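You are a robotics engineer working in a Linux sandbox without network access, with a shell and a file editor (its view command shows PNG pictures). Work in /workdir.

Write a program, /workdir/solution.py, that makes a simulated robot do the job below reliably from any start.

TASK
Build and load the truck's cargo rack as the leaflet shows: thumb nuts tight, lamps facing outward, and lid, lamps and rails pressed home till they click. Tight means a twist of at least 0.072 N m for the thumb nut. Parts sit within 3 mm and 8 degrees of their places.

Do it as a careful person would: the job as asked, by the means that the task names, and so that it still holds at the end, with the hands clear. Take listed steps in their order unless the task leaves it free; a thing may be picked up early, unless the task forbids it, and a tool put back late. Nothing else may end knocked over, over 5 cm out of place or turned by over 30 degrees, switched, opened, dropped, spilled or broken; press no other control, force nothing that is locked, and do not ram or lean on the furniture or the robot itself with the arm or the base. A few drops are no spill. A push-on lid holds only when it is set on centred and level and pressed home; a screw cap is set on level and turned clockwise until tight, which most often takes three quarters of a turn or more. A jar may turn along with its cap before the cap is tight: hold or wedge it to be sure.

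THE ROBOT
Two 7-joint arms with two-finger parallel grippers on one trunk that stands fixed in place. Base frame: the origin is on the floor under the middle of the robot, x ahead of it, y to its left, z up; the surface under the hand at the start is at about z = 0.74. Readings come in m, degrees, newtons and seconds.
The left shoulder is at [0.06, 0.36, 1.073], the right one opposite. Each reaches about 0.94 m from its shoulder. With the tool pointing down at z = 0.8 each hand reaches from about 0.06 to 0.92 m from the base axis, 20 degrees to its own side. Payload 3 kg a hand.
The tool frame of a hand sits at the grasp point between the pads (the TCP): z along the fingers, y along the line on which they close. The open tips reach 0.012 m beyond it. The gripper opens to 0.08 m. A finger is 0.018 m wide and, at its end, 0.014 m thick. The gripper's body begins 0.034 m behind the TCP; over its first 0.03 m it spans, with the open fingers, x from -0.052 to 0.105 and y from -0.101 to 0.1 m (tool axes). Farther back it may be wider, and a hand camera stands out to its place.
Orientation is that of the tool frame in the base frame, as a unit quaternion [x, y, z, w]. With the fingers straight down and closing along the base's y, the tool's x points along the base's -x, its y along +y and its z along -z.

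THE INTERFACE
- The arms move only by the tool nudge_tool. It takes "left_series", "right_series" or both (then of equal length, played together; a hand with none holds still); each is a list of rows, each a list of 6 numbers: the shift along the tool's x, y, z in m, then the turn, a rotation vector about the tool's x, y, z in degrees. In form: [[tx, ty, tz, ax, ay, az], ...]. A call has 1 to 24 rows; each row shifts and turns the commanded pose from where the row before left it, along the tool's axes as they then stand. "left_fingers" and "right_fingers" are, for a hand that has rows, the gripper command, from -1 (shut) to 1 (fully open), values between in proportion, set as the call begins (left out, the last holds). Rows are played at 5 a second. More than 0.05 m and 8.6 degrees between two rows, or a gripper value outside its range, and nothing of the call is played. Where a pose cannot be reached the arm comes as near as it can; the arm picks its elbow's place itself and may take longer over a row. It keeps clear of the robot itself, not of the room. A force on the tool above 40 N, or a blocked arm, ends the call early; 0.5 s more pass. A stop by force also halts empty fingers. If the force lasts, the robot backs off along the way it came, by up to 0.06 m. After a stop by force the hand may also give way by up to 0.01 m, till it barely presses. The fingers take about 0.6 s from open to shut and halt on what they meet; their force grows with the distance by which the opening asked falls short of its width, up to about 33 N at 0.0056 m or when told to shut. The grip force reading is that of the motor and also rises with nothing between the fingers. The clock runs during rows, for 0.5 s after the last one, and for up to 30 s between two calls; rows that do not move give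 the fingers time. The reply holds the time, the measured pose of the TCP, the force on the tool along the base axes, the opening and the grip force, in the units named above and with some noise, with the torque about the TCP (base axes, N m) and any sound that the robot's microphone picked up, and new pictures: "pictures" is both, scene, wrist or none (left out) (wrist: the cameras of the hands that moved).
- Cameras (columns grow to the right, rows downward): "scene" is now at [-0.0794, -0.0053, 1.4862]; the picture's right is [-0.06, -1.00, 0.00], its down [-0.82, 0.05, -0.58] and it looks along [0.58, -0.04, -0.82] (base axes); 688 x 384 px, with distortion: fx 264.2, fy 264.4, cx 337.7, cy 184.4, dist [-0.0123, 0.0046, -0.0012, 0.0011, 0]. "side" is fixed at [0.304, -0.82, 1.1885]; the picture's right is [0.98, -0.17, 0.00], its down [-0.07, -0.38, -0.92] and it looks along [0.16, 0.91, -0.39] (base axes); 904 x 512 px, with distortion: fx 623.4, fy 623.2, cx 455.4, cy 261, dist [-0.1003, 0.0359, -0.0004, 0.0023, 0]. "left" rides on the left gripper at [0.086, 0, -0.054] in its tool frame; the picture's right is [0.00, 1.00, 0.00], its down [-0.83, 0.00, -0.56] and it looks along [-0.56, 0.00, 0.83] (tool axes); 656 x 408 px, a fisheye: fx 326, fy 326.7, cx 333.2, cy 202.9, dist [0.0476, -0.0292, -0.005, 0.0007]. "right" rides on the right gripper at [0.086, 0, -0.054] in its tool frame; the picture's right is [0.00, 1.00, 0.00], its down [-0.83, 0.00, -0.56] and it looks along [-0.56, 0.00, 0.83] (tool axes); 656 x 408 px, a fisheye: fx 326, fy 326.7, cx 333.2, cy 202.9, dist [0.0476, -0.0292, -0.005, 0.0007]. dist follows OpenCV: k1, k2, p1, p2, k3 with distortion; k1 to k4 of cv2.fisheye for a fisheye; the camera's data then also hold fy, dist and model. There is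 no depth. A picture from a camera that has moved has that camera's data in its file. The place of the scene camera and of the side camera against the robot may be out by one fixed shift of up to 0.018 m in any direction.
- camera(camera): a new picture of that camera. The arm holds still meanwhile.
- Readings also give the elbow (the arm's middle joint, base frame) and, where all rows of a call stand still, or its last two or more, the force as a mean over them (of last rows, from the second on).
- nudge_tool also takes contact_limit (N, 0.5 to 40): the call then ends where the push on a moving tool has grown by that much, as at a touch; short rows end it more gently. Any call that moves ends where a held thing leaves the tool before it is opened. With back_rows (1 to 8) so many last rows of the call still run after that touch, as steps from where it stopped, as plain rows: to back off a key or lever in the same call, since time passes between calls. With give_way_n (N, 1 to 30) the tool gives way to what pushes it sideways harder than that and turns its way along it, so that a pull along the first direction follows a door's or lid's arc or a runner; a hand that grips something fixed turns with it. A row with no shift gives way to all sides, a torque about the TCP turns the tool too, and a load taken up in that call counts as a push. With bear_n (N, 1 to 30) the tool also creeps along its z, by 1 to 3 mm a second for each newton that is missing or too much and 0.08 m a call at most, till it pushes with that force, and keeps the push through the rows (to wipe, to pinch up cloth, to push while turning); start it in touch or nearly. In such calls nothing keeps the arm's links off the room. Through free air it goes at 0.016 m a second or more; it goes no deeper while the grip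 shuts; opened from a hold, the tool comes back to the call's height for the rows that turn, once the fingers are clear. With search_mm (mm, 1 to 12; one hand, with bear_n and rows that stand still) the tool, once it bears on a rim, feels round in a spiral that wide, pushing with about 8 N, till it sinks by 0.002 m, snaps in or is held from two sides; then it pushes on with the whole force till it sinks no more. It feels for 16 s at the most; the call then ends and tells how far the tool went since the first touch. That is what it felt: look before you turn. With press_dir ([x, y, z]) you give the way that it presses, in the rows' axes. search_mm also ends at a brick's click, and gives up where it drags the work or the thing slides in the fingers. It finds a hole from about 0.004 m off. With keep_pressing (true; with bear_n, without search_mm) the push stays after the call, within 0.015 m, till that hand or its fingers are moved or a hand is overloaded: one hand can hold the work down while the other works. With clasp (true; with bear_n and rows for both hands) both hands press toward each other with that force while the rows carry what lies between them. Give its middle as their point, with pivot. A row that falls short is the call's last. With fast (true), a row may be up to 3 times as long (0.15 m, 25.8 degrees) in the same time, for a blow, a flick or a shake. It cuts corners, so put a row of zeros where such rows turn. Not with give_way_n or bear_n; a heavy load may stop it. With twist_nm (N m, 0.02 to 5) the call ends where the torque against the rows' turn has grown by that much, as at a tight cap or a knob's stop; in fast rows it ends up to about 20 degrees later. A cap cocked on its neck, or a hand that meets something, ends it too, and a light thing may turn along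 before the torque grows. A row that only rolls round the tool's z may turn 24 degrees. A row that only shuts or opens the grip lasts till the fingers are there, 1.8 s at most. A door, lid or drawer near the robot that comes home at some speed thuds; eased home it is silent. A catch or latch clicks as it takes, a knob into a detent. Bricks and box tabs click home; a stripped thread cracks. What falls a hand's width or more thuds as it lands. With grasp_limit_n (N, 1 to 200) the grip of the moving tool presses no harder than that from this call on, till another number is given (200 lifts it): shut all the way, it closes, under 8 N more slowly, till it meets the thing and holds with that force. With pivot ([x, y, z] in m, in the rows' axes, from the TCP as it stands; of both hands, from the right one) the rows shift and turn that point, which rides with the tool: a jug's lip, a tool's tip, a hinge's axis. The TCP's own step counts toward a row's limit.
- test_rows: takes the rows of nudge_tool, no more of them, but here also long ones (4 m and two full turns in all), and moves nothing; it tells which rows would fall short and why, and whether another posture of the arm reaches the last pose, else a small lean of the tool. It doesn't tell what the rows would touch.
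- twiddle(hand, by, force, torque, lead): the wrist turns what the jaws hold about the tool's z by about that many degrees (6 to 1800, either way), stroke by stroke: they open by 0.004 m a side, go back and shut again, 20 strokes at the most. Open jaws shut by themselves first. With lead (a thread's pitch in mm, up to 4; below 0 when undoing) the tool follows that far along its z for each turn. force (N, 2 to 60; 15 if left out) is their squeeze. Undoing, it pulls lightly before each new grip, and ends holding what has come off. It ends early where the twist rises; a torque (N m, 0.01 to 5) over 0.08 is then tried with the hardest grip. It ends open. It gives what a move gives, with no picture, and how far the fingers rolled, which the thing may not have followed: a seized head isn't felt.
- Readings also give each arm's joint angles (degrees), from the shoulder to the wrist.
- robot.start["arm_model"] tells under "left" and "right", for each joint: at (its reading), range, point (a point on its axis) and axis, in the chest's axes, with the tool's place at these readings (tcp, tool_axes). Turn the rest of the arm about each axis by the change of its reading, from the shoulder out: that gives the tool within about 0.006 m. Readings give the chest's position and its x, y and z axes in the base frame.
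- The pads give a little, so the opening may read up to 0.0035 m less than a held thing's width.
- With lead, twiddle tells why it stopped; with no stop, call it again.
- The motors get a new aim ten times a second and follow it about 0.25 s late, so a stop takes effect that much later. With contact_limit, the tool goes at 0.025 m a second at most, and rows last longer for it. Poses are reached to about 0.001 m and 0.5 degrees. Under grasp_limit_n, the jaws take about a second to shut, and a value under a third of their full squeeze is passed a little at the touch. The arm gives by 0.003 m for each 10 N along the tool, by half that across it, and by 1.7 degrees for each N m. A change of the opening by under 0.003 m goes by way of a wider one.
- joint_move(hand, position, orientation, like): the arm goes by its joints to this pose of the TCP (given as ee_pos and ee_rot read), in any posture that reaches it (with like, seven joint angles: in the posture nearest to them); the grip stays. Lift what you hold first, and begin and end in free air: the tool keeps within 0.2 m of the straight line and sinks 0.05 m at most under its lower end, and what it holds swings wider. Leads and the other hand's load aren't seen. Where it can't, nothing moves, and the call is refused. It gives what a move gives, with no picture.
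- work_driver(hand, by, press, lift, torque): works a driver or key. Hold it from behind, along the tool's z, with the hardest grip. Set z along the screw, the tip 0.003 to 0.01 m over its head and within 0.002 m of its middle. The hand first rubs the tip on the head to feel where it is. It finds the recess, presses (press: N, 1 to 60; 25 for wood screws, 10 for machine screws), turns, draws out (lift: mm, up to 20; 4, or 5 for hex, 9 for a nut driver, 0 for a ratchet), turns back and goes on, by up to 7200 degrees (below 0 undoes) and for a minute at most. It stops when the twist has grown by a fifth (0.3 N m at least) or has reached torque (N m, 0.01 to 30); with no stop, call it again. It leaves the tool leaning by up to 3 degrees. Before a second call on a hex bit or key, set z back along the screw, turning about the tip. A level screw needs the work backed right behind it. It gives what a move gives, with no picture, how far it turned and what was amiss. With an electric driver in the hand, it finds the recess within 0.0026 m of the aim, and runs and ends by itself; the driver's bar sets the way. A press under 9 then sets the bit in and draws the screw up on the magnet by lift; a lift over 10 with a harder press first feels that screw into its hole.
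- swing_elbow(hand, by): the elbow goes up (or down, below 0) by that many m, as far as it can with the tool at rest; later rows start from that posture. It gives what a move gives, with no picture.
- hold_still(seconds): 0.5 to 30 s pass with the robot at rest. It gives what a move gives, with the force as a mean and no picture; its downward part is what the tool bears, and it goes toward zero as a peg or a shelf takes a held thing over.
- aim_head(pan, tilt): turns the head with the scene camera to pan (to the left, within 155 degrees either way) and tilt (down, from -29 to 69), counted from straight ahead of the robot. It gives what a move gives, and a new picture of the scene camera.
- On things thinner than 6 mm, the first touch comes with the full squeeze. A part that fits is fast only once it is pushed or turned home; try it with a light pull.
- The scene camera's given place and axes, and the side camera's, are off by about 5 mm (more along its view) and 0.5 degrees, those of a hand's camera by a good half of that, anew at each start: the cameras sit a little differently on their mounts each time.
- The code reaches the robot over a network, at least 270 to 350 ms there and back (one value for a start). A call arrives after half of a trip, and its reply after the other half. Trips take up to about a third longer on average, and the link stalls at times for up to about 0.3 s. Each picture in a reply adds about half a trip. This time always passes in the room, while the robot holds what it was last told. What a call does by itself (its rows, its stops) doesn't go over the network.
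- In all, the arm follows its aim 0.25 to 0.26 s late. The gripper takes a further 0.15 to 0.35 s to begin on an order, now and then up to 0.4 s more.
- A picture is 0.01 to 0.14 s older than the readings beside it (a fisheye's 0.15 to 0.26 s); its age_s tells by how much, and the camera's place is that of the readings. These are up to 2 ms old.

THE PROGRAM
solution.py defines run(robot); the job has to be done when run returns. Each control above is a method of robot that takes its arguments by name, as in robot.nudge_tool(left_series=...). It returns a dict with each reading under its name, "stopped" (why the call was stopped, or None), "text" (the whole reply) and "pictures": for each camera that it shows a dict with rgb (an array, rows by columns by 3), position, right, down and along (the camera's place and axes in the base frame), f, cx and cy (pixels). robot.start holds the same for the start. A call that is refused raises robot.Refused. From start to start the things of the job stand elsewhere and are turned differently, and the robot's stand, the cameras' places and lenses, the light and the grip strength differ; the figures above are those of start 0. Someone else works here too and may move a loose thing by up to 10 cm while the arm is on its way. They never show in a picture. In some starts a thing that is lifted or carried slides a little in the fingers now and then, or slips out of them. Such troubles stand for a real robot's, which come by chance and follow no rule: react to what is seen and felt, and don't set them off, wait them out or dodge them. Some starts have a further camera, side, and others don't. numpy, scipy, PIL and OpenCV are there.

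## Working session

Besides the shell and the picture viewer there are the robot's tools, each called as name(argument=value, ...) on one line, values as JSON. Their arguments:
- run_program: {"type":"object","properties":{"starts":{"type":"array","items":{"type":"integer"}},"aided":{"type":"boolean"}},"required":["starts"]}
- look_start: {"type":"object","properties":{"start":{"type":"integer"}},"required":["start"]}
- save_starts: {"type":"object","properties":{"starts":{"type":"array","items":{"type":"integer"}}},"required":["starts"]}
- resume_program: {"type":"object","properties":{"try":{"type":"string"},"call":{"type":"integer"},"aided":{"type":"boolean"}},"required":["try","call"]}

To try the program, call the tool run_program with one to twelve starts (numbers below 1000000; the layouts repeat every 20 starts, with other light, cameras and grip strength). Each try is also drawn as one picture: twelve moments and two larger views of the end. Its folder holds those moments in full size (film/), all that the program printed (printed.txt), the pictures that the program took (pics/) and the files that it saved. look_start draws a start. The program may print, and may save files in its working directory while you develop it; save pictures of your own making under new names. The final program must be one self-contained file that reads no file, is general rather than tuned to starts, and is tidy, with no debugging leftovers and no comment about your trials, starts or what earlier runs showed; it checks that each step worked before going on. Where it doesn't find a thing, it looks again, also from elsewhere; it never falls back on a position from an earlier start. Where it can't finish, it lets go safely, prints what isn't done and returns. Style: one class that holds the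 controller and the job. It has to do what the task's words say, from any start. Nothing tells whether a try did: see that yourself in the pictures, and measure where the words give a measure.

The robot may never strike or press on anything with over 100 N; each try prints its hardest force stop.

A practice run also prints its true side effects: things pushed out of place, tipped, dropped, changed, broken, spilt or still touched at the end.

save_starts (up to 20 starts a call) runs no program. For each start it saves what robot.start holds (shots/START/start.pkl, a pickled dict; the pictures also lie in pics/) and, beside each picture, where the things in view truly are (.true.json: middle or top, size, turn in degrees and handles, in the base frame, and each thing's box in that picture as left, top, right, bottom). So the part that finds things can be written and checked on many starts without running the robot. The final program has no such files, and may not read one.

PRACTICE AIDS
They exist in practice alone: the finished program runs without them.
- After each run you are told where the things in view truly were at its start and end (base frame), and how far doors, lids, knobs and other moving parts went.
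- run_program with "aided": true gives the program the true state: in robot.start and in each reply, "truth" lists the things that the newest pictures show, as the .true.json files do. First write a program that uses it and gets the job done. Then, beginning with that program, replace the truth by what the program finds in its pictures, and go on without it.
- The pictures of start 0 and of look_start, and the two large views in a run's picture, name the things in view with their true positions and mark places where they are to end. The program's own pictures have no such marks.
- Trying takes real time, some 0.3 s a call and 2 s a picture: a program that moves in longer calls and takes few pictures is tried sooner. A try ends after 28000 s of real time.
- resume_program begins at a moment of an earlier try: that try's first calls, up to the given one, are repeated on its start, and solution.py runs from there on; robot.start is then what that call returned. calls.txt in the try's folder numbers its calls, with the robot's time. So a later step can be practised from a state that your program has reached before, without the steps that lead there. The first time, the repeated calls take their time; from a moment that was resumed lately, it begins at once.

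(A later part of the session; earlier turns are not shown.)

```bash
cd /workdir/dev; cat p4.py
```

```text
# ---------------------------------------------------------------- the parts and their places

DOWN = frame(pitch=180)
ALL_ROUND = range(0, 180, 30)
ON_END, ON_BACK, ON_LEFT, ON_RIGHT, ON_TOP = (90, 0), (-90, 0), (0, -90), (0, 90), (180, 0)


def holds(width, at, yaws=(0,), cost=0.0, rock=0):
    """Ways to hold a part: the middle of the pads in its frame, closing along its y turned by a yaw.
    With rock, the fingers tip the part in its holder by that much about its x as they shut."""
    return [Bag(pose=frame(np.array(at) * MM, yaw + half) @ DOWN, width=width * MM, cost=cost, rock=rock)
            for yaw in yaws for half in (0, 180)]


def resting(model, pose):
    """The pose in which a model, turned like that, rests on the origin."""
    corners = apply(pose, model.corners)
    low, high = corners.min(0), corners.max(0)
    return frame(-np.r_[(low + high)[:2] / 2, low[2]]) @ pose


def kind(name, model, paints, period, ways=(), entry=0, fallen=(), levels=(0,), click=False, rolls=False):
    """period: the turn that leaves it the same (0: any); entry: how far it goes into its place;
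    fallen: the pitches and rolls at which it may lie; levels: how high over the table it may stand."""
    return Bag(name=name, model=model, paints=paints.split(), period=period, holds=ways, entry=entry * MM, click=click,
               rests=[resting(model, frame(pitch=pitch, roll=roll)) for pitch, roll in ((0, 0), *fallen)],
               levels=np.array(levels) * MM, rolls=rolls)


PLATFORM = kind('deck', DECK, 'grey', 360)
FIXTURES = {name: kind(name, model, paint, 180) for name, model, paint in (
    ('sand ladder holder', LADDER_HOLDER, 'beech'), ('rail holder', RAIL_HOLDER, 'beech'),
    ('lamp holder', LAMP_HOLDER, 'beech'), ('tray', TRAY, 'lemon'))}
KINDS = {k.name: k for k in [
    kind('sand ladder', LADDER, 'orange', 180, holds(30, (0, 0, 4.5)), 23, levels=(10, 0)),
    kind('thumb nut', NUT, 'brass gleam', 0, holds(21.8, (0, 0, 12), ALL_ROUND), 13, [(52, 0), ON_END, ON_TOP],
         rolls=True),
    *[kind(paint + ' can', model, paint, 360, holds(16.6, (-2, 0, 35)) + holds(34.2, (0, 0, 33), [90], 1), 10,
           [ON_END, ON_BACK, ON_LEFT, ON_RIGHT]) for paint, model in CANS.items()],
    kind('cool box', BOX, 'teal gloom', 180, holds(33.3, (0, 0, 21)) + holds(56, (0, 0, 21), [90], 8), 6.3,
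         [ON_END, ON_RIGHT, ON_TOP]),
    kind('lid', LID, 'white', 180, holds(36.2, (0, 0, 15.5)) + holds(56, (0, 0, 15.5), [90], 4), 6,
         [ON_END, ON_TOP], click=True),
    kind('gas bottle', BOTTLE, 'yellow', 0, holds(25.2, (0, 0, 26), ALL_ROUND), 9, [ON_END, ON_TOP], rolls=True),
    kind('extinguisher', EXTINGUISHER, 'red white', 360, holds(13.8, (0, 0, 27), ALL_ROUND), 11.4, [ON_END],
         rolls=True),
    kind('rail', RAIL, 'black', 180, [way for x, rock in product(range(-54, 55, 18), (0, -5, 5))
                                      for way in holds(6, (x, 0, 36), cost=abs(x) / 7 + abs(rock), rock=rock)],
         9.5, [ON_RIGHT], (5,), click=True),
    kind('lamp', LAMP, 'black lens', 360, holds(13.8, (0, 0, 24), [90]) + holds(20.4, (0, 0, 24), cost=6), 9.5,
         [ON_END, ON_BACK, (0, -72), (0, 72)], (0, 6), click=True),
    kind('tool chest', CHEST, 'tan', 180, holds(21.8, (0, 0, 17), [90]) + holds(44, (0, 0, 17.5), cost=1), 5.7,
         [ON_END, ON_RIGHT, (156, 0)])]}

# The leaflet's steps: what goes where on the deck (x, y, height over the table).
STEPS = [(KINDS[name], frame(np.array(at) * MM)) for name, at in [
    *[('sand ladder', (-14, 33, z)) for z in (22, 27)],
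    *[('thumb nut', (*at, 32)) for at in STUDS],
    *[(paint + ' can', (*at, TOP)) for paint, at in CAN_PLACES.items()],
    ('cool box', (*BOX_PLACE, TOP)),
    ('lid', (*BOX_PLACE, TOP + 24.3)),
    ('tool chest', (*CHEST_PLACE, TOP)),
    ('extinguisher', (*EXTINGUISHER_PLACE, TOP)),
    ('gas bottle', (*BOTTLE_PLACE, TOP)),
    *[('lamp', (*at, TOP)) for at in LAMP_PLACES],
    *[('rail', (*at, TOP)) for at in RAIL_PLACES]]]


def over_deck(deck, points):
    return (abs(apply(inv(deck.pose), points)[..., :2]) < DECK.corners[:, :2].max(0)).all(-1)


def turned(part, axis, onto):
    """A part's pose after the least turn about its middle that brings one direction onto another."""
    middle, turn = middle_of(part), np.cross(axis, onto)
    return frame(middle) @ twist(np.r_[0, 0, 0, unit(turn) * np.arcsin(norm(turn))]) @ frame(-middle) @ part.pose


def bed(part, table):
    """Lays a part exactly in the way of resting on the table or in its holder that it is close to, if any."""
    if part.kind.rolls and tilt(part.pose) > 25:
        part.pose = part.pose @ frame(yaw=np.arctan2(-part.pose[2, 1], -part.pose[2, 0]) / DEG)
    for rest in part.kind.rests:
        up = part.pose[:3, :3] @ rest[2, :3]
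        if up[2] > np.cos(8 * DEG):
            pose = turned(part, up, [0, 0, 1])
            gaps = table + np.r_[0, part.kind.levels] - apply(pose, part.model.corners)[:, 2].min()
            if abs(gaps).min() < 3 * MM:
                part.pose = raised(pose, gaps[abs(gaps).argmin()])
                return True
    return False


def is_at(part, goal):
    """Whether a part sits in that place, or loosely on it."""
    off = inv(goal) @ part.pose
    period = part.kind.period
    askew = period and abs((heading(off) + period / 2) % period - period / 2) > 15
    return norm(off[:2, 3]) < 3 * MM and abs(off[2, 3] - 3 * MM) < 6 * MM and tilt(off) < 10 and not askew


# ---------------------------------------------------------------- room for the hand

CLASH = 60                  # the effort of a pose in which the hand touches something
TABLE_GAP = 0.8 * MM        # how near the fingertips go to the table
MEETING = np.array([0.41, 0, 0.97])     # where one hand passes a part to the other


def surface(thing):
    """Points on a thing as seen from above."""
    corners = apply(thing.pose, thing.model.corners)
    low, high = corners.min(0), corners.max(0)
    eye = (low + high) / 2 + [0, 0, 3]
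    grid = np.mgrid[low[0]:high[0]:4 * MM, low[1]:high[1]:4 * MM, low[2]:low[2] + 1].reshape(3, -1).T
    rays = unit(grid - eye)
    depth = cast(thing.model, apply(inv(thing.pose), eye), rays @ thing.pose[:3, :3])[1]
    met = np.isfinite(depth)
    return np.r_[corners, eye + rays[met] * depth[met, None]]


PALM = np.array([[(-32, -101, -100), (32, 101, -34)], [(-52, -22, -90), (0, 22, -48)],
                 [(0, -22, -95), (106, 22, -44)], [(-55, -55, -330), (55, 55, -100)]]) * MM


def hand_boxes(width, opening):
    """Boxes round the hand as it opens from a width, as lowest and highest corners in the tool frame."""
    near, far = width / MM / 2 + 1, opening / MM / 2
    fingers = []
    for thick, low, high in ((15, -7, 12), (19, -14, -7), (23, -21, -14), (27, -34, -21)):
        fingers += [[(-9, near, low), (9, far + thick, high)], [(-9, -far - thick, low), (9, -near, high)]]
    return np.r_[PALM, np.array(fingers) * MM]


def clearance(tool, boxes, points):
    local = apply(inv(tool), points)
    local = local[(abs(local[:, :2]) < 0.13).all(1) & (local[:, 2] < 0.04), None]
    gaps = np.maximum(np.maximum(boxes[:, 0] - local, local - boxes[:, 1]), 0)
    return np.sqrt((gaps ** 2).sum(2).min(initial=0.02 ** 2))


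def lowest(tool, boxes):
    return tool[..., 2, 3] + (boxes * tool[..., 2, None, None, :3]).min(-2).sum(-1).min(-1)


def crowding(gap):
    """The effort that comes with so small a gap."""
    return max(0, 10 - gap / MM) ** 2 / 10 + CLASH * (gap < 0.3 * MM)


def grips(part, table, leans):
    """Poses of the tool in a part's frame that hold it fit for mounting: upright or leaning, deep or by the tips."""
    own = surface(part)
    for hold, lean in product(part.kind.holds, leans):
        up = (part.pose @ hold.pose)[2, :3]
        deep = part.pose @ hold.pose @ frame(pitch=np.arctan2(-up[0], -up[2]) / DEG + lean) @ frame((0, 0, -4 * MM))
        least = max(min(abs(lean) / 7, 3) * MM, table + TABLE_GAP - lowest(deep, hand_boxes(0, hold.width)))
        for more in (0, 3, 6) if abs(up[1]) < 0.5 else ():
            lift = least + more * MM
            tool = raised(deep, lift)
            local = apply(inv(tool), own)
            caught = local[abs(local[:, 0]) < 9 * MM, 2].min(initial=1) < 8 * MM
            if caught and lift < (9 if more else 14) * MM and clearance(tool, PALM, own) > 3 * MM:
                pose = inv(part.pose) @ tool
                yield Bag(pose=pose, onset=frame(roll=hold.rock) @ pose, width=hold.width,
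                          opening=hold.width + 10 * MM, cost=hold.cost + abs(lean) / 5 + more)


def pinches(part, table):
    """Poses of the tool in a part's frame that get hold of it anywhere, across one of its axes that is about level."""
    own = skin(part.model)
    axes = np.unique(np.round([(0, 0, 1), (0, 0, -1), *(hold.pose[:3, 1] for hold in part.kind.holds)], 6), axis=0)
    for axis, lean in product(axes @ part.pose[:3, :3].T, (0, -15, 15, 30, 45)):
        if abs(axis[2]) > (0.1 if part.steady else 0.65):
            continue
        base = frame(middle_of(part), np.arctan2(-axis[0], axis[1]) / DEG) @ DOWN @ frame(pitch=lean)
        points, squared = (apply(inv(base) @ pose, own) / MM for pose in (part.pose, turned(part, axis, base[:3, 1])))
        for x in np.linspace(points[:, 0].min() + 3, points[:, 0].max() - 3, 7):
            under = abs(squared[:, 0] - x) < 10
            top = squared[under, 2].min(initial=99)
            room = (lowest(base @ frame((x * MM, 0, 0)), hand_boxes(0, 0)) - table - TABLE_GAP) / -base[2, 2] / MM
            for z in {min(top + depth - 12, room) for depth in (20, 14, 9, 5)}:
                caught = squared[under & (squared[:, 2] < z + 12)] - [x, 0, z]
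                on_pads = caught[(abs(caught[:, 0]) < 7) & (abs(caught[:, 2] - 2) < 8), 1]
                low, high = caught[:, 1].min(initial=99), caught[:, 1].max(initial=-99)
                touch = min((on_pads < low + 0.7).sum(), (on_pads > high - 0.7).sum())
                if touch >= 4 and high - low < 60:
                    tool = base @ frame(np.array([x, (low + high) / 2, z]) * MM)
                    span = 2 * abs(points[under & (points[:, 2] < z + 12), 1] - (low + high) / 2).max(initial=0)
                    if clearance(tool, PALM, apply(part.pose, own[::9])) > 3 * MM:
                        pose = inv(part.pose) @ tool
                        yield Bag(pose=pose, onset=pose, width=(high - low) * MM,
                                  opening=min(span + (10 if part.steady else 15), 80) * MM,
                                  cost=abs(lean) / 5 + abs(x) * MM / part.model.radius * 4 + 15 * abs(axis[2])
                                  + 12 / touch ** 0.5 + max(0, top - z))


def touches(part):
    """Poses of the tool in which the shut fingertips rest on top of a part, with a cost for being off its middle."""
    own, chance = apply(part.pose, skin(part.model)), np.random.default_rng(0)
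    for point, yaw in product(own[chance.choice(len(own), 25)], range(0, 360, 30)):
        base = frame(point + chance.uniform(-8, 8, 3) * MM, yaw) @ DOWN @ frame(pitch=chance.choice((0, 0, -20, 20)))
        tip = apply(inv(base), own)
        tip -= np.outer((tip[:, 2] - 12 * MM) / base[2, 2], base[2, :3])
        rise = np.where((abs(tip[:, :2]) < (10 * MM, 15 * MM)).all(1), own[:, 2] - apply(base, tip)[:, 2], -1)
        k = rise.argmax()
        if (abs(tip[k, :2]) < (8 * MM, 9 * MM)).all():
            yield raised(base, rise[k]), 10 * norm((own[k] - middle_of(part))[:2]) / part.model.radius


BOX_EDGES = np.array([np.roll(point, k) for point in product(np.linspace(0, 1, 16), (0, 1), (0, 1)) for k in range(3)])


def hands_apart(relative, first, second):
    """The gap between two hands in their grips, with the second in that pose relative to the first."""
    boxes = [hand_boxes(grip.width - 2 * MM, grip.opening) for grip in (first, second)]
    edges = [(b[:, :1] + BOX_EDGES * np.diff(b, axis=1)).reshape(-1, 3) for b in boxes]
    gap = clearance(relative, boxes[1], edges[0])
    return gap and min(gap, clearance(inv(relative), boxes[0], edges[1]))


def bearing(tool):
    """A tool's heading once it is swung upright the shortest way."""
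    return np.arctan2(-tool[..., 1, 0] - tool[..., 0, 1], tool[..., 1, 1] - tool[..., 0, 0]) / DEG


OFFERS = {side: np.array([frame(yaw=yaw * side) @ DOWN for yaw in range(-135, 46, 15)]) for side in (1, -1)}


def meeting(giver, relative):
    """The pose, if any, in which a hand holds out a part so that the other can get into that pose relative to it.
    Both lean toward the middle alike."""
    lean = frame(roll=tilt(relative) / 2 * giver.side)
    tools = lean.T @ OFFERS[giver.side]
    others = tools @ relative
    askew = norm(others[:, :3, 2] + lean[:3, 2], axis=1) / 0.35
    wound = [abs((bearing(poses) * side + 230) % 360 - 180) / 100 for poses, side in
             ((tools, giver.side), (others, -giver.side))]
    awkward = np.max([askew, *wound], 0)
    k = awkward.argmin()
    return frame(MEETING - others[k, :3, 3] / 2) @ tools[k] if awkward[k] < 1 else None


def wrist(tool):
    return tool[:3, 3] - 0.21 * tool[:3, 2]


def easy_yaw(hand, point):
    """The tool's heading at which a wrist at that point is in the middle of its range."""
    return np.arctan2(point[1] - hand.shoulder[1], point[0] - hand.shoulder[0]) / DEG - 45 * hand.side


def tool_yaw(hand, tool):
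    """The tool's heading, counted the way round that the wrist can turn, and the wrist's room to its stops."""
    middle = easy_yaw(hand, wrist(tool))
    off = (bearing(tool) - middle + 180) % 360 - 180
    return middle + off, 164 - abs(off)


def stretch(hand, tool):
    """How far the wrist is from the shoulder."""
    out = wrist(tool) - hand.shoulder
    level = out * [1, 1, 0]
    return norm(out - 0.088 * unit(level - (level @ tool[:3, 2]) * tool[:3, 2]))


# ---------------------------------------------------------------- rows

STILL = [[0.0] * 6]
ROW_UNITS = np.array([1, 1, 1, DEG, DEG, DEG])


def between(hand, start, goal, marks):
    """Poses along a straight way, with the wrist turning the way round that it can."""
    a, b = (tool_yaw(hand, pose)[0] for pose in (start, goal))
    lean = frame(yaw=-a)[:3, :3] @ start[:3, :3]
    change = Rotation.from_matrix(lean.T @ frame(yaw=-b)[:3, :3] @ goal[:3, :3]).as_rotvec()
    poses = [frame(start[:3, 3] + (goal[:3, 3] - start[:3, 3]) * s, a + (b - a) * s) for s in marks]
    for pose, s in zip(poses, marks):
        pose[:3, :3] = pose[:3, :3] @ lean @ Rotation.from_rotvec(change * s).as_matrix()
    return poses


def rows_of(poses):
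    return [(untwist(inv(a) @ b) / ROW_UNITS).tolist() for a, b in zip(poses, poses[1:])]


def eased(hand, start, goal, count=2):
    """Rows for a straight way that begins and ends gently."""
    steps = np.array(rows_of(between(hand, start, goal, np.linspace(0, 1, 11))))
    way, turn = norm(steps[:, :3], axis=1).sum(), norm(steps[:, 3:], axis=1).sum()
    count = int(np.clip(max(2.5 + way / 0.04, 2.5 + turn / 13, count), 2, 22))
    return rows_of(between(hand, start, goal, (1 - np.cos(np.linspace(0, np.pi, count + 1))) / 2))


def roll(by, step):
    """Rows that turn the tool about its z, clockwise as seen from behind it."""
    count = int(abs(by) / step + 0.999) or 1
    return [[0, 0, 0, 0, 0, float(by / count)]] * count
```

```bash
cd /workdir/dev; sed -n 1,440p p5.py
```

```text
# ---------------------------------------------------------------- the job

TRAVEL = 0.125          # height of the TCP over the table on the way
GIVE = 0.37 * MM        # how far the arm yields to each newton
THREAD = 4.3 * MM       # how far a nut goes down its stud
LEAD = 0.8 * MM / 360   # for each degree
FIRM_TWIST = 0.14
FOLDED, STRETCHED = 0.232, 0.712    # how near to its shoulder a wrist can be, and how far
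TRIES = 6


class Setback(Exception):
    """A step hasn't gone as it should."""


class RackBuilder:
    def __init__(self, robot):
        self.robot = robot
        self.reading = dict(robot.start)
        self.hands = [Bag(name=name, side=side, shoulder=np.array([0.06, 0.36 * side, 1.073]),
                          parking=[0.46, 0.45 * side, 1.3], parked=False, pressed=False,
                          camera=Bag(pose=MOUNT), wood=np.array([130, 110, 85], np.float32))
                      for name, side in (('left', 1), ('right', -1))]
        for hand in self.hands:
            hand.aim = self.tool(hand)
        self.table = 0.74
        self.deck = None
        self.scene = []
        self.cells = TABLE + [0, 0, self.table]
        self.boards = np.zeros((0, 3))
        self.bare = self.area = np.zeros(TABLE.shape[:2], bool)
        self.mishaps = []
        self.lost_at = np.array([0.5, 0, 0.74])
        self.clicks = 0
        self.done = set()
        self.silent = []
        self.inspected = False

    # ------------------------------------------------------------ moving

    def tool(self, hand):
        pose = frame(self.reading[hand.name + '_ee_pos'])
        pose[:3, :3] = Rotation.from_quat(self.reading[hand.name + '_ee_rot']).as_matrix()
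        return pose

    def width(self, hand):
        return self.reading[hand.name + '_gripper_width']

    def support(self, hand):
        return self.reading[hand.name + '_ft_force'][2]

    def order(self, control, **arguments):
        try:
            return getattr(self.robot, control)(**arguments)
        except self.robot.Refused as refusal:
            raise Setback('a move was refused: %s' % refusal)

    def mishap(self, hand, pose, what):
        """Remembers a pose in which something went wrong, so that the next plan differs."""
        self.mishaps.append((hand, self.aloft(pose)))
        return Setback(what)

    def play(self, series, **options):
        """Plays the rows of one or both hands, and keeps track of the poses that they are told and of clicks."""
        reply = self.order('nudge_tool', **{hand.name + '_series': rows for hand, rows in series}, **options)
        self.reading.update(reply)
        heard = str(reply.get('heard', ''))
        self.clicks += heard.count('snap') - heard.count('pop')
        for hand, rows in series:
            hand.parked = False
            for row in rows:
                hand.aim = hand.aim @ twist(row * ROW_UNITS)
            miss = untwist(inv(hand.aim) @ self.tool(hand))
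            hand.astray = norm(miss[:3]) > 0.008 or norm(miss[3:]) > 4 * DEG
            if reply['stopped']:
                hand.aim = self.tool(hand)
            elif 'bear_n' in options:
                hand.aim = raised(self.tool(hand), -GIVE * max(self.support(hand), 0))
            elif np.any(rows):
                hand.aim = hand.aim @ twist(miss * (1 if hand.astray or hand.pressed else 0.25))
            hand.pressed = 'bear_n' in options or hand.pressed and not np.any(rows)
        return reply

    def nudge(self, hand, rows, opening=None, **options):
        if opening is not None:
            options[hand.name + '_fingers'] = float(np.clip(opening / 0.04 - 1, -1, 1))
        return self.play([(hand, rows)], **options)

    def move(self, hand, *goals, opening=None, look=False):
        """Goes through the goals in straight lines; with look, returns a view from the last one."""
        calls = [[]]
        for start, goal in zip([hand.aim, *goals], goals):
            rows = eased(hand, start, goal)
            if len(calls[-1]) + len(rows) > 22:
                calls.append([])
            calls[-1] += rows
        for rows in calls:
            last = look and rows is calls[-1]
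            long = (norm(np.reshape(rows, (-1, 2, 3)), axis=2) > [0.048, 8.4]).any()
            reply = self.nudge(hand, rows + STILL * 2 * last, opening, fast=bool(long),
                               pictures='wrist' if last else 'none')
            if reply['stopped'] and self.width(hand) < 2 * MM:
                raise Setback(reply['stopped'])
            if reply['stopped'] or hand.astray:
                raise self.mishap(hand, goals[-1], reply['stopped'] or 'the hand fell short of its goal')
        return view_of(reply, hand) if look else None

    def feel(self, hand, goal, limit):
        """Goes slowly to the goal; tells whether the hand met that force on the way."""
        count = int(np.clip(norm(goal[:3, 3] - hand.aim[:3, 3]) / 0.0025, 1, 23)) + 1
        rows = rows_of(between(hand, hand.aim, goal, np.linspace(0, 1, count + 1)))
        stopped = self.nudge(hand, rows, contact_limit=limit)['stopped']
        if hand.astray and not stopped:
            raise self.mishap(hand, goal, 'the hand fell short of its goal')
        return bool(stopped)

    def push(self, hand, force, way=0):
        """Sinks by about so much till it bears with that force, giving way to the sides."""
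        for _ in range(3):
            reply = self.nudge(hand, STILL * min(10 + int(way / 0.003), 24), bear_n=force, give_way_n=1,
                               press_dir=(-hand.aim[2, :3]).tolist())
            if reply['stopped'] or self.support(hand) > 0.45 * force:
                return

    def relax(self, hand):
        """Takes the strain of a push out of the arm."""
        self.nudge(hand, STILL * 6, bear_n=1.5, give_way_n=1, press_dir=(-hand.aim[2, :3]).tolist())

    def aloft(self, tool):
        return raised(tool, max(0, self.table + TRAVEL - tool[2, 3]))

    def route(self, hand, start, goal):
        """Poses that lead up from a start, clear of the leaflets and of the own shoulder, and down to a goal."""
        def room(stops):
            return min(min(clearance(pose, boxes, self.boards), stretch(hand, pose) - FOLDED)
                       for a, b in zip(stops, stops[1:]) for pose in between(hand, a, b, np.linspace(0.1, 0.9, 9)))

        loads = [apply(t.pose, t.model.corners) for t in self.scene if t.hand is hand]
        boxes = np.array([*hand_boxes(0, 0.08), *[(load.min(0), load.max(0)) for load in loads]])
        up, over = self.aloft(start), self.aloft(goal)
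        ways = [[up, over]]
        ways += [[up, frame((x, 0, 0)) @ between(hand, up, over, [0.5])[0], over] for x in (0.06, 0.12)]
        ways += [[up, frame((x, 0, 0)) @ up, frame((x, 0, 0)) @ over, over] for x in (-0.06, -0.12)]
        stops = [start, *max(ways, key=room), goal]
        return [b for a, b in zip(stops, stops[1:]) if not np.allclose(a, b, atol=2e-3)] or [goal]

    def travel(self, hand, goal, **options):
        self.make_way(hand)
        return self.move(hand, *self.route(hand, hand.aim, goal), **options)

    def swivel(self, hand):
        """How far the elbow has wandered to the side of the way from the shoulder to the wrist."""
        sideways = unit(np.cross([0, 0, 1], wrist(self.tool(hand)) - hand.shoulder))
        return abs(sideways @ (self.reading[hand.name + '_elbow'] - hand.shoulder))

    def make_way(self, hand):
        """Takes the other hand away, and brings this one's elbow back up if it has wandered."""
        self.park(self.hands[hand is self.hands[0]])
        if hand.aim[2, 3] > self.table + TRAVEL - 0.01:
            if 0.1 < self.swivel(hand) < 0.26:
                note('elbow', self.swivel(hand))
                self.reading.update(self.order('swing_elbow', hand=hand.name, by=0.3))
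                hand.aim = self.tool(hand)
            if self.swivel(hand) > 0.13:
                self.unwind(hand)

    def unwind(self, hand):
        """Lifts a hand and takes it to its parking place by its joints, which gives the arm its usual posture."""
        note('unwind', self.swivel(hand))
        self.nudge(hand, eased(hand, hand.aim, raised(hand.aim, max(0, self.table + 2 * TRAVEL - hand.aim[2, 3]))))
        self.reading.update(self.order('joint_move', hand=hand.name, position=hand.parking, orientation=[0, 1, 0, 0],
                                       like=[-13, -25, 0, 110, 0, 95, -13]))
        hand.aim = self.tool(hand)

    def park(self, hand):
        """Takes a hand high up, where the other can pass under it."""
        if not hand.parked:
            try:
                self.move(hand, *self.route(hand, hand.aim, frame(hand.parking) @ DOWN))
            except Setback:
                self.unwind(hand)
            hand.parked = True

    # ------------------------------------------------------------ planning

    def loose(self):
        return [thing for thing in self.scene if thing.kind.holds and thing.step is None]

    def obstacles(self, but=None):
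        return np.concatenate([self.boards] + [surface(t) for t in self.scene if t is not but and not t.hand])

    def effort(self, hand, tool, boxes, points):
        """What speaks against a pose of a hand; infinite where it won't do."""
        room, lean = tool_yaw(hand, tool)[1], 180 - tilt(tool)
        near, far = sorted(stretch(hand, pose) for pose in (tool, self.aloft(tool)))
        if room < 12 + lean / 2 or near < FOLDED or far > STRETCHED or lowest(tool, boxes) < self.table:
            return np.inf
        strain = 100 * max(0, FOLDED + 0.05 - near, far - STRETCHED + 0.05) + ((164 - room) / 120) ** 2
        failed = sum(np.exp(-norm(untwist(inv(pose) @ self.aloft(tool)) / spread(15, 20)) ** 2)
                     for other, pose in self.mishaps if other is hand)
        return (crowding(clearance(tool, boxes, points)) + strain + CLASH / 2 * failed
                + hand.parked * 0.25 + np.interp(-tool[1, 3] * hand.side, (0, 0.18, 0.38), (0, 1, 13)))

    def pickups(self, part, options):
        """The ways in which a hand can pick a part up in one of these grips, easiest first."""
        points, ways = self.obstacles(but=part), []
        for grip, hand in product(options, self.hands):
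            effort = self.effort(hand, part.pose @ grip.onset, hand_boxes(grip.width, grip.opening), points)
            if effort < np.inf:
                ways.append(Bag(part=part, hand=hand, grip=grip, helper=None, effort=grip.cost + effort))
        return sorted(ways, key=lambda way: way.effort)

    def relays(self, part, pickups):
        """The ways in which one hand picks a fallen part up and the other takes it over by its top."""
        ways = []
        upright = new_thing(part.kind, frame((0, 0, self.table)))
        for grip, hand in product(grips(upright, self.table, [0]), self.hands):
            best = Bag(effort=CLASH)
            for helper in pickups if np.allclose(grip.onset, grip.pose) else []:
                effort, relative = helper.effort + grip.cost, inv(helper.grip.pose) @ grip.pose
                if effort >= best.effort:
                    break
                offer = None if helper.hand is hand or tilt(relative) < 60 else meeting(helper.hand, relative)
                gap = 0 if offer is None else hands_apart(relative, helper.grip, grip)
                if gap > 2.5 * MM:
                    effort += 2 * crowding(gap) + sum(self.effort(*pose, PALM, self.boards) for pose in
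                                                      ((helper.hand, offer), (hand, offer @ relative)))
                    if effort < best.effort:
                        best = Bag(part=part, hand=hand, grip=grip, helper=helper, offer=offer, effort=effort)
            if best.effort < CLASH:
                ways.append(best)
        return ways

    def plan(self, part, ways, goals):
        """The best of the ways to take a part, with the best of the goals, which come with a cost of their own."""
        points = self.obstacles(but=part)
        poses, costs = np.reshape([pose for pose, _ in goals], (-1, 4, 4)), np.array([cost for _, cost in goals])
        best = Bag(part=part, cost=np.inf, effort=np.inf)
        for way in sorted(ways, key=lambda way: way.effort):
            tools, boxes = poses @ way.grip.pose, hand_boxes(way.grip.width, way.grip.width + 4 * MM)
            totals = way.effort + costs + np.arccos(np.clip(-tools[:, 2, 2], -1, 1)) ** 2 * 10
            for k in np.flatnonzero((totals < best.cost) & (lowest(tools, boxes) > self.table)):
                effort = self.effort(way.hand, tools[k], boxes, points) if totals[k] < best.cost else np.inf
                if totals[k] + effort < best.cost:
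                    best = Bag(**{**vars(way), 'effort': way.effort + effort}, goal=poses[k], cost=totals[k] + effort)
        return best

    def plan_mounting(self, part, place):
        """The best way to bring a part straight to a place on the deck. Of fallen parts, only those that click
        go straight there; the others are stood up and looked at first."""
        fallen, ways = tilt(part.pose) > 25, []
        if part.steady and (part.kind.click or not fallen):
            ways = self.pickups(part, grips(part, self.table, range(-30, 61 if fallen else 31, 15)))
            ways += self.relays(part, self.pickups(part, pinches(part, self.table))) if fallen else []
        return self.plan(part, ways, [(self.deck.pose @ place @ frame(yaw=turn), 0)
                                      for turn in range(0, 360, part.kind.period or 30)])

    def room_for(self, part):
        """How much bare table there is round each cell, but for a part."""
        free = np.pad(self.bare[1:-1, 1:-1], 1)
        free[cells_of(self.obstacles(but=part))] = False
        return np.minimum(ndimage.distance_transform_edt(free) * CELL, 0.1)

    def open_spots(self, part, rests):
        """Goals on the table for a part, with costs that prefer it upright and with room all round."""
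        room = self.room_for(part)
        appeal = room + self.area - norm(TABLE[..., :2] - [0.48, 0], axis=-1) ** 2 / 3
        spots = zip(*np.nonzero(self.area & (appeal == ndimage.maximum_filter(appeal, 25))))
        spots = sorted(spots, key=lambda spot: appeal[spot])[-6:]
        goals = []
        for rest, spot, yaw in product(rests, spots, range(0, 360, 45)):
            goal = frame(TABLE[spot] + [0, 0, self.table], yaw) @ rest
            gap = room[cells_of(apply(goal, part.model.corners))].min()
            goals += [(raised(goal, fall * MM), tilt(rest) / 2 + 2 * fall - 150 * gap + 15)
                      for fall in (0, 4, 8) if gap > 0.012]
        return goals

    def plan_aside(self, part):
        """The best way to bring a part to an open spot on the table, as far toward upright as the hands can."""
        rests = part.kind.rests[0 not in part.kind.levels:] + [resting(part.model, part.pose)] * (not part.steady)
        ways = self.pickups(part, pinches(part, self.table))
        if part.steady and tilt(part.pose) > 25 and 0 in part.kind.levels:
            ways += self.relays(part, ways)
        return self.plan(part, ways, self.open_spots(part, rests))

    def plan_drag(self, part):
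        """The best way to draw a part out into the open with the fingertips."""
        points, own, boxes = self.obstacles(but=part), surface(part), hand_boxes(0, 0)
        free = np.isfinite(self.cells[..., 2])
        free[cells_of(points[points[:, 2] > own[:, 2].min() + 2.5 * MM])] = False
        room = np.minimum(ndimage.distance_transform_edt(ndimage.binary_opening(free, iterations=2)) * CELL, 0.03)
        shifts = []
        for yaw, length in product(range(0, 360, 20), (0.02, 0.04, 0.07)):
            shift = frame(yaw=yaw)[:3, 0] * length
            gaps = np.array([room[cells_of(own + s * shift)] for s in np.linspace(0, 1, 11)])
            blocked, gain = (gaps == 0).mean(1), gaps[-1].mean() - gaps[0].mean()
            if blocked.max() < blocked[0] + 0.03 and gain > 2 * MM:
                shifts.append((50 * length - gain / MM, shift))
        best = Bag(cost=np.inf, effort=np.inf)
        for (tool, cost), hand in product(touches(part), self.hands):
            effort = self.effort(hand, tool, boxes, points)
            for loss, shift in shifts if effort < CLASH else []:
                if cost + effort + loss < best.cost:
                    worst = max(self.effort(hand, frame(s * shift) @ tool, boxes, points) for s in (0, 0.3, 0.6, 1))
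                    if cost + worst + loss < best.cost:
                        best = Bag(part=part, hand=hand, tool=tool, shift=shift, effort=worst, cost=cost + worst + loss)
        return best

    def rehearse(self, way):
        """Asks the robot whether the hands can get to the part, to each other and on to the goal."""
        first = way.helper or way
        self.make_way(first.hand)
        legs = [(first.hand, way.part.pose @ first.grip.onset)]
        if way.helper:
            legs += [(first.hand, way.offer), (way.hand, way.offer @ inv(first.grip.pose) @ way.grip.pose)]
        stops = {hand.name: [hand.aim] for hand in self.hands}
        for hand, tool in legs + [(way.hand, way.goal @ way.grip.pose)]:
            own = stops[hand.name]
            own += self.route(hand, own[-1], tool)
            rows = [row for a, b in zip(own, own[1:]) for row in rows_of(between(hand, a, b, (0, 0.5, 1)))]
            if 'fall short' in self.order('test_rows', **{hand.name + '_series': rows})['text']:
                self.mishap(hand, tool, 'out of reach')
                return False
        return True

    def sweep(self, point, opening):
        """The hand that can turn best over a point, and the longest run of headings that are free to it."""
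        boxes, points = hand_boxes(opening, opening), self.obstacles()
        points = points[norm(points[:, :2] - point[:2], axis=1) > 12 * MM]
        options = []
        for hand in self.hands:
            yaws = easy_yaw(hand, point) + np.arange(-132, 133, 12)
            costs = np.array([self.effort(hand, frame(point, yaw) @ DOWN, boxes, points) for yaw in yaws])
            runs, count = ndimage.label(costs < 12)
            options += [(costs[runs == k].min() - (runs == k).sum() / 2, hand, yaws[runs == k])
                        for k in range(1, count + 1)]
        return min(options, key=lambda option: option[0], default=(0, None, []))[1:]

    # ------------------------------------------------------------ looking

    def survey(self):
        """Pictures of the whole table from both hands, taken from above the leaflets."""
        views = []
        for x, y in ((0.52, 0.115), (0.68, 0.115), (0.36, 0.115), (0.36, -0.115), (0.52, -0.115), (0.68, -0.115)):
            ways = [(hand, hand.aim, frame((x, y + 0.215 * hand.side, 1.04)) @ DOWN @ frame(pitch=15 if x < 0.6 else 10))
                    for hand in self.hands]
            count = max(len(eased(*way)) for way in ways) + 2
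            reply = self.play([(way[0], eased(*way, count) + STILL * 2) for way in ways], fast=True, pictures='wrist',
                              left_fingers=1, right_fingers=1)
            views += [view_of(reply, hand) for hand in self.hands]
        return views

    def look_round(self, point):
        """Close pictures of a place from three sides."""
        point = np.r_[max(point[0], 0.24), point[1], self.table + TRAVEL]
        hand, yaws = self.sweep(point, 0.08)
        return [self.travel(hand, frame(point, yaw) @ DOWN, opening=0.08, look=True)
                for yaw in (np.linspace(yaws[0], yaws[-1], 7)[[1, 3, 5]] if hand else [])]

    def standing(self, sort, tries, views, scene):
        """Things of a kind that stand upright as they are laid out, best first."""
        return discover(sort, tries, views, scene, self.cells + [0, 0, sort.levels[0]], sort.rests[0],
                        spread((5, 5, 1), (0, 0, 15)))

    def find_deck(self, views):
        """The lines on the deck repeat, so fits from all round compete unless the first is very good."""
        for deck in self.standing(PLATFORM, 4, views, [])[:1]:
            for size in (1, 0.6):
                starts = [deck.pose @ frame((x * size * MM, y * size * MM, 0), yaw * size + half) for x, y, yaw, half
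                          in product((-8, 0, 8), (-9, 0, 9), (-4, 0, 4), (0, 180)) if not (half and x)]
                if deck.score < 0.6:
                    deck.score = settle(deck, starts, best_views(views, deck, 4), [], spread((5, 5, 1), (0, 0, 5)), 8)
            if deck.score > 0.3:
                return deck
        raise Setback('the deck is not in sight')

    def calibrate(self, views):
        """Finds how each camera sits on its hand, from the pads and the deck, and the table's height."""
        pairs = []
        for hand in self.hands:
            own = [view for view in views if view.hand is hand]
            mean = Bag(**{**vars(own[0]), 'image': np.mean([view.image for view in own], 0)})
            pairs.append((mean, mean.fingers[0]))
            results = []
            for shift in np.mgrid[-3:4:6, -5:6:5, -6:7:6].reshape(3, -1).T:
                hand.camera.pose = MOUNT @ frame(shift * MM)
                share = fit(pairs[-1:], [(hand.camera, spread(4, 0))], [], (12, 8, 5, 3, 2))
                results.append((share, hand.camera.pose))
            hand.camera.pose = max(results, key=lambda result: result[0])[1]
        self.deck = self.find_deck(views)
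        fit(pairs * 3 + [(view, self.deck) for view in views],
            [(self.deck, spread((10, 10, 3), (0, 0, 5)))] + [(hand.camera, spread(4, 0.4)) for hand in self.hands],
            [], (8, 6, 4, 3, 2, 2))
        self.table = self.deck.pose[2, 3]
        self.scene = [self.deck]

    def take_stock(self):
        """Finds the deck, the leaflets and the parts as they are laid out."""
        views = self.survey()
        self.calibrate(views)
        self.scene += [t for t in self.standing(FIXTURES['tray'], 2, views, self.scene)[:1] if t.score > 0.3]
        self.cells, self.bare, self.boards = table_top(views, self.table)
        for sort in KINDS.values():
            count = sum(step[0] is sort for step in STEPS)
            for part in [t for t in self.standing(sort, count + 5, views, self.scene) if t.score > 0.32][:count]:
                level = min(self.table + sort.levels, key=lambda z: abs(z - part.pose[2, 3]))
                part.pose = raised(part.pose, level - part.pose[2, 3])
                note('found', sort.name, part.score, part.pose[:3, 3], heading(part.pose))
                self.scene.append(part)
        self.find_holders(views)
        self.area = among(self.scene)
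        self.find_missing(views)

    def find_holders(self, views):
        """The holders of the ladders and the rails lie under these; that of the lamps shows by itself."""
        for name in ('sand ladder', 'rail'):
            pair = [part.pose for part in self.loose() if part.kind.name == name]
            if len(pair) == 2 and norm((pair[0] - pair[1])[:3, 3]) < 0.07:
                pose = frame((*sum(pair)[:2, 3] / 2, self.table), heading(pair[0]))
                self.scene.append(new_thing(FIXTURES[name + ' holder'], pose))
        self.scene += [t for t in self.standing(FIXTURES['lamp holder'], 3, views, self.scene)[:1] if t.score > 0.35]

    def take_stock_again(self):
        """Looks over the table anew, and searches for each loose part that isn't where it was."""
        views = self.survey()
        try:
            self.follow_deck(best_views(views, self.deck, 4))
        except Setback:
            pose = self.find_deck(views).pose
            pose = pose @ frame(yaw=180 * (pose[:3, 0] @ self.deck.pose[:3, 0] < 0))
            self.deck.pose = raised(pose, self.table - pose[2, 3])
            self.follow_deck(best_views(views, self.deck, 4))
        self.bare = table_top(views, self.table)[1]
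        for part in self.loose():
            score = settle(part, [part.pose], best_views(views, part, 4), self.scene, spread((2, 2, 0), (0, 0, 5)), 5)
            note('known', part.kind.name, score)
            if score < 0.3 or part.doubtful:
                self.forget(part)
```

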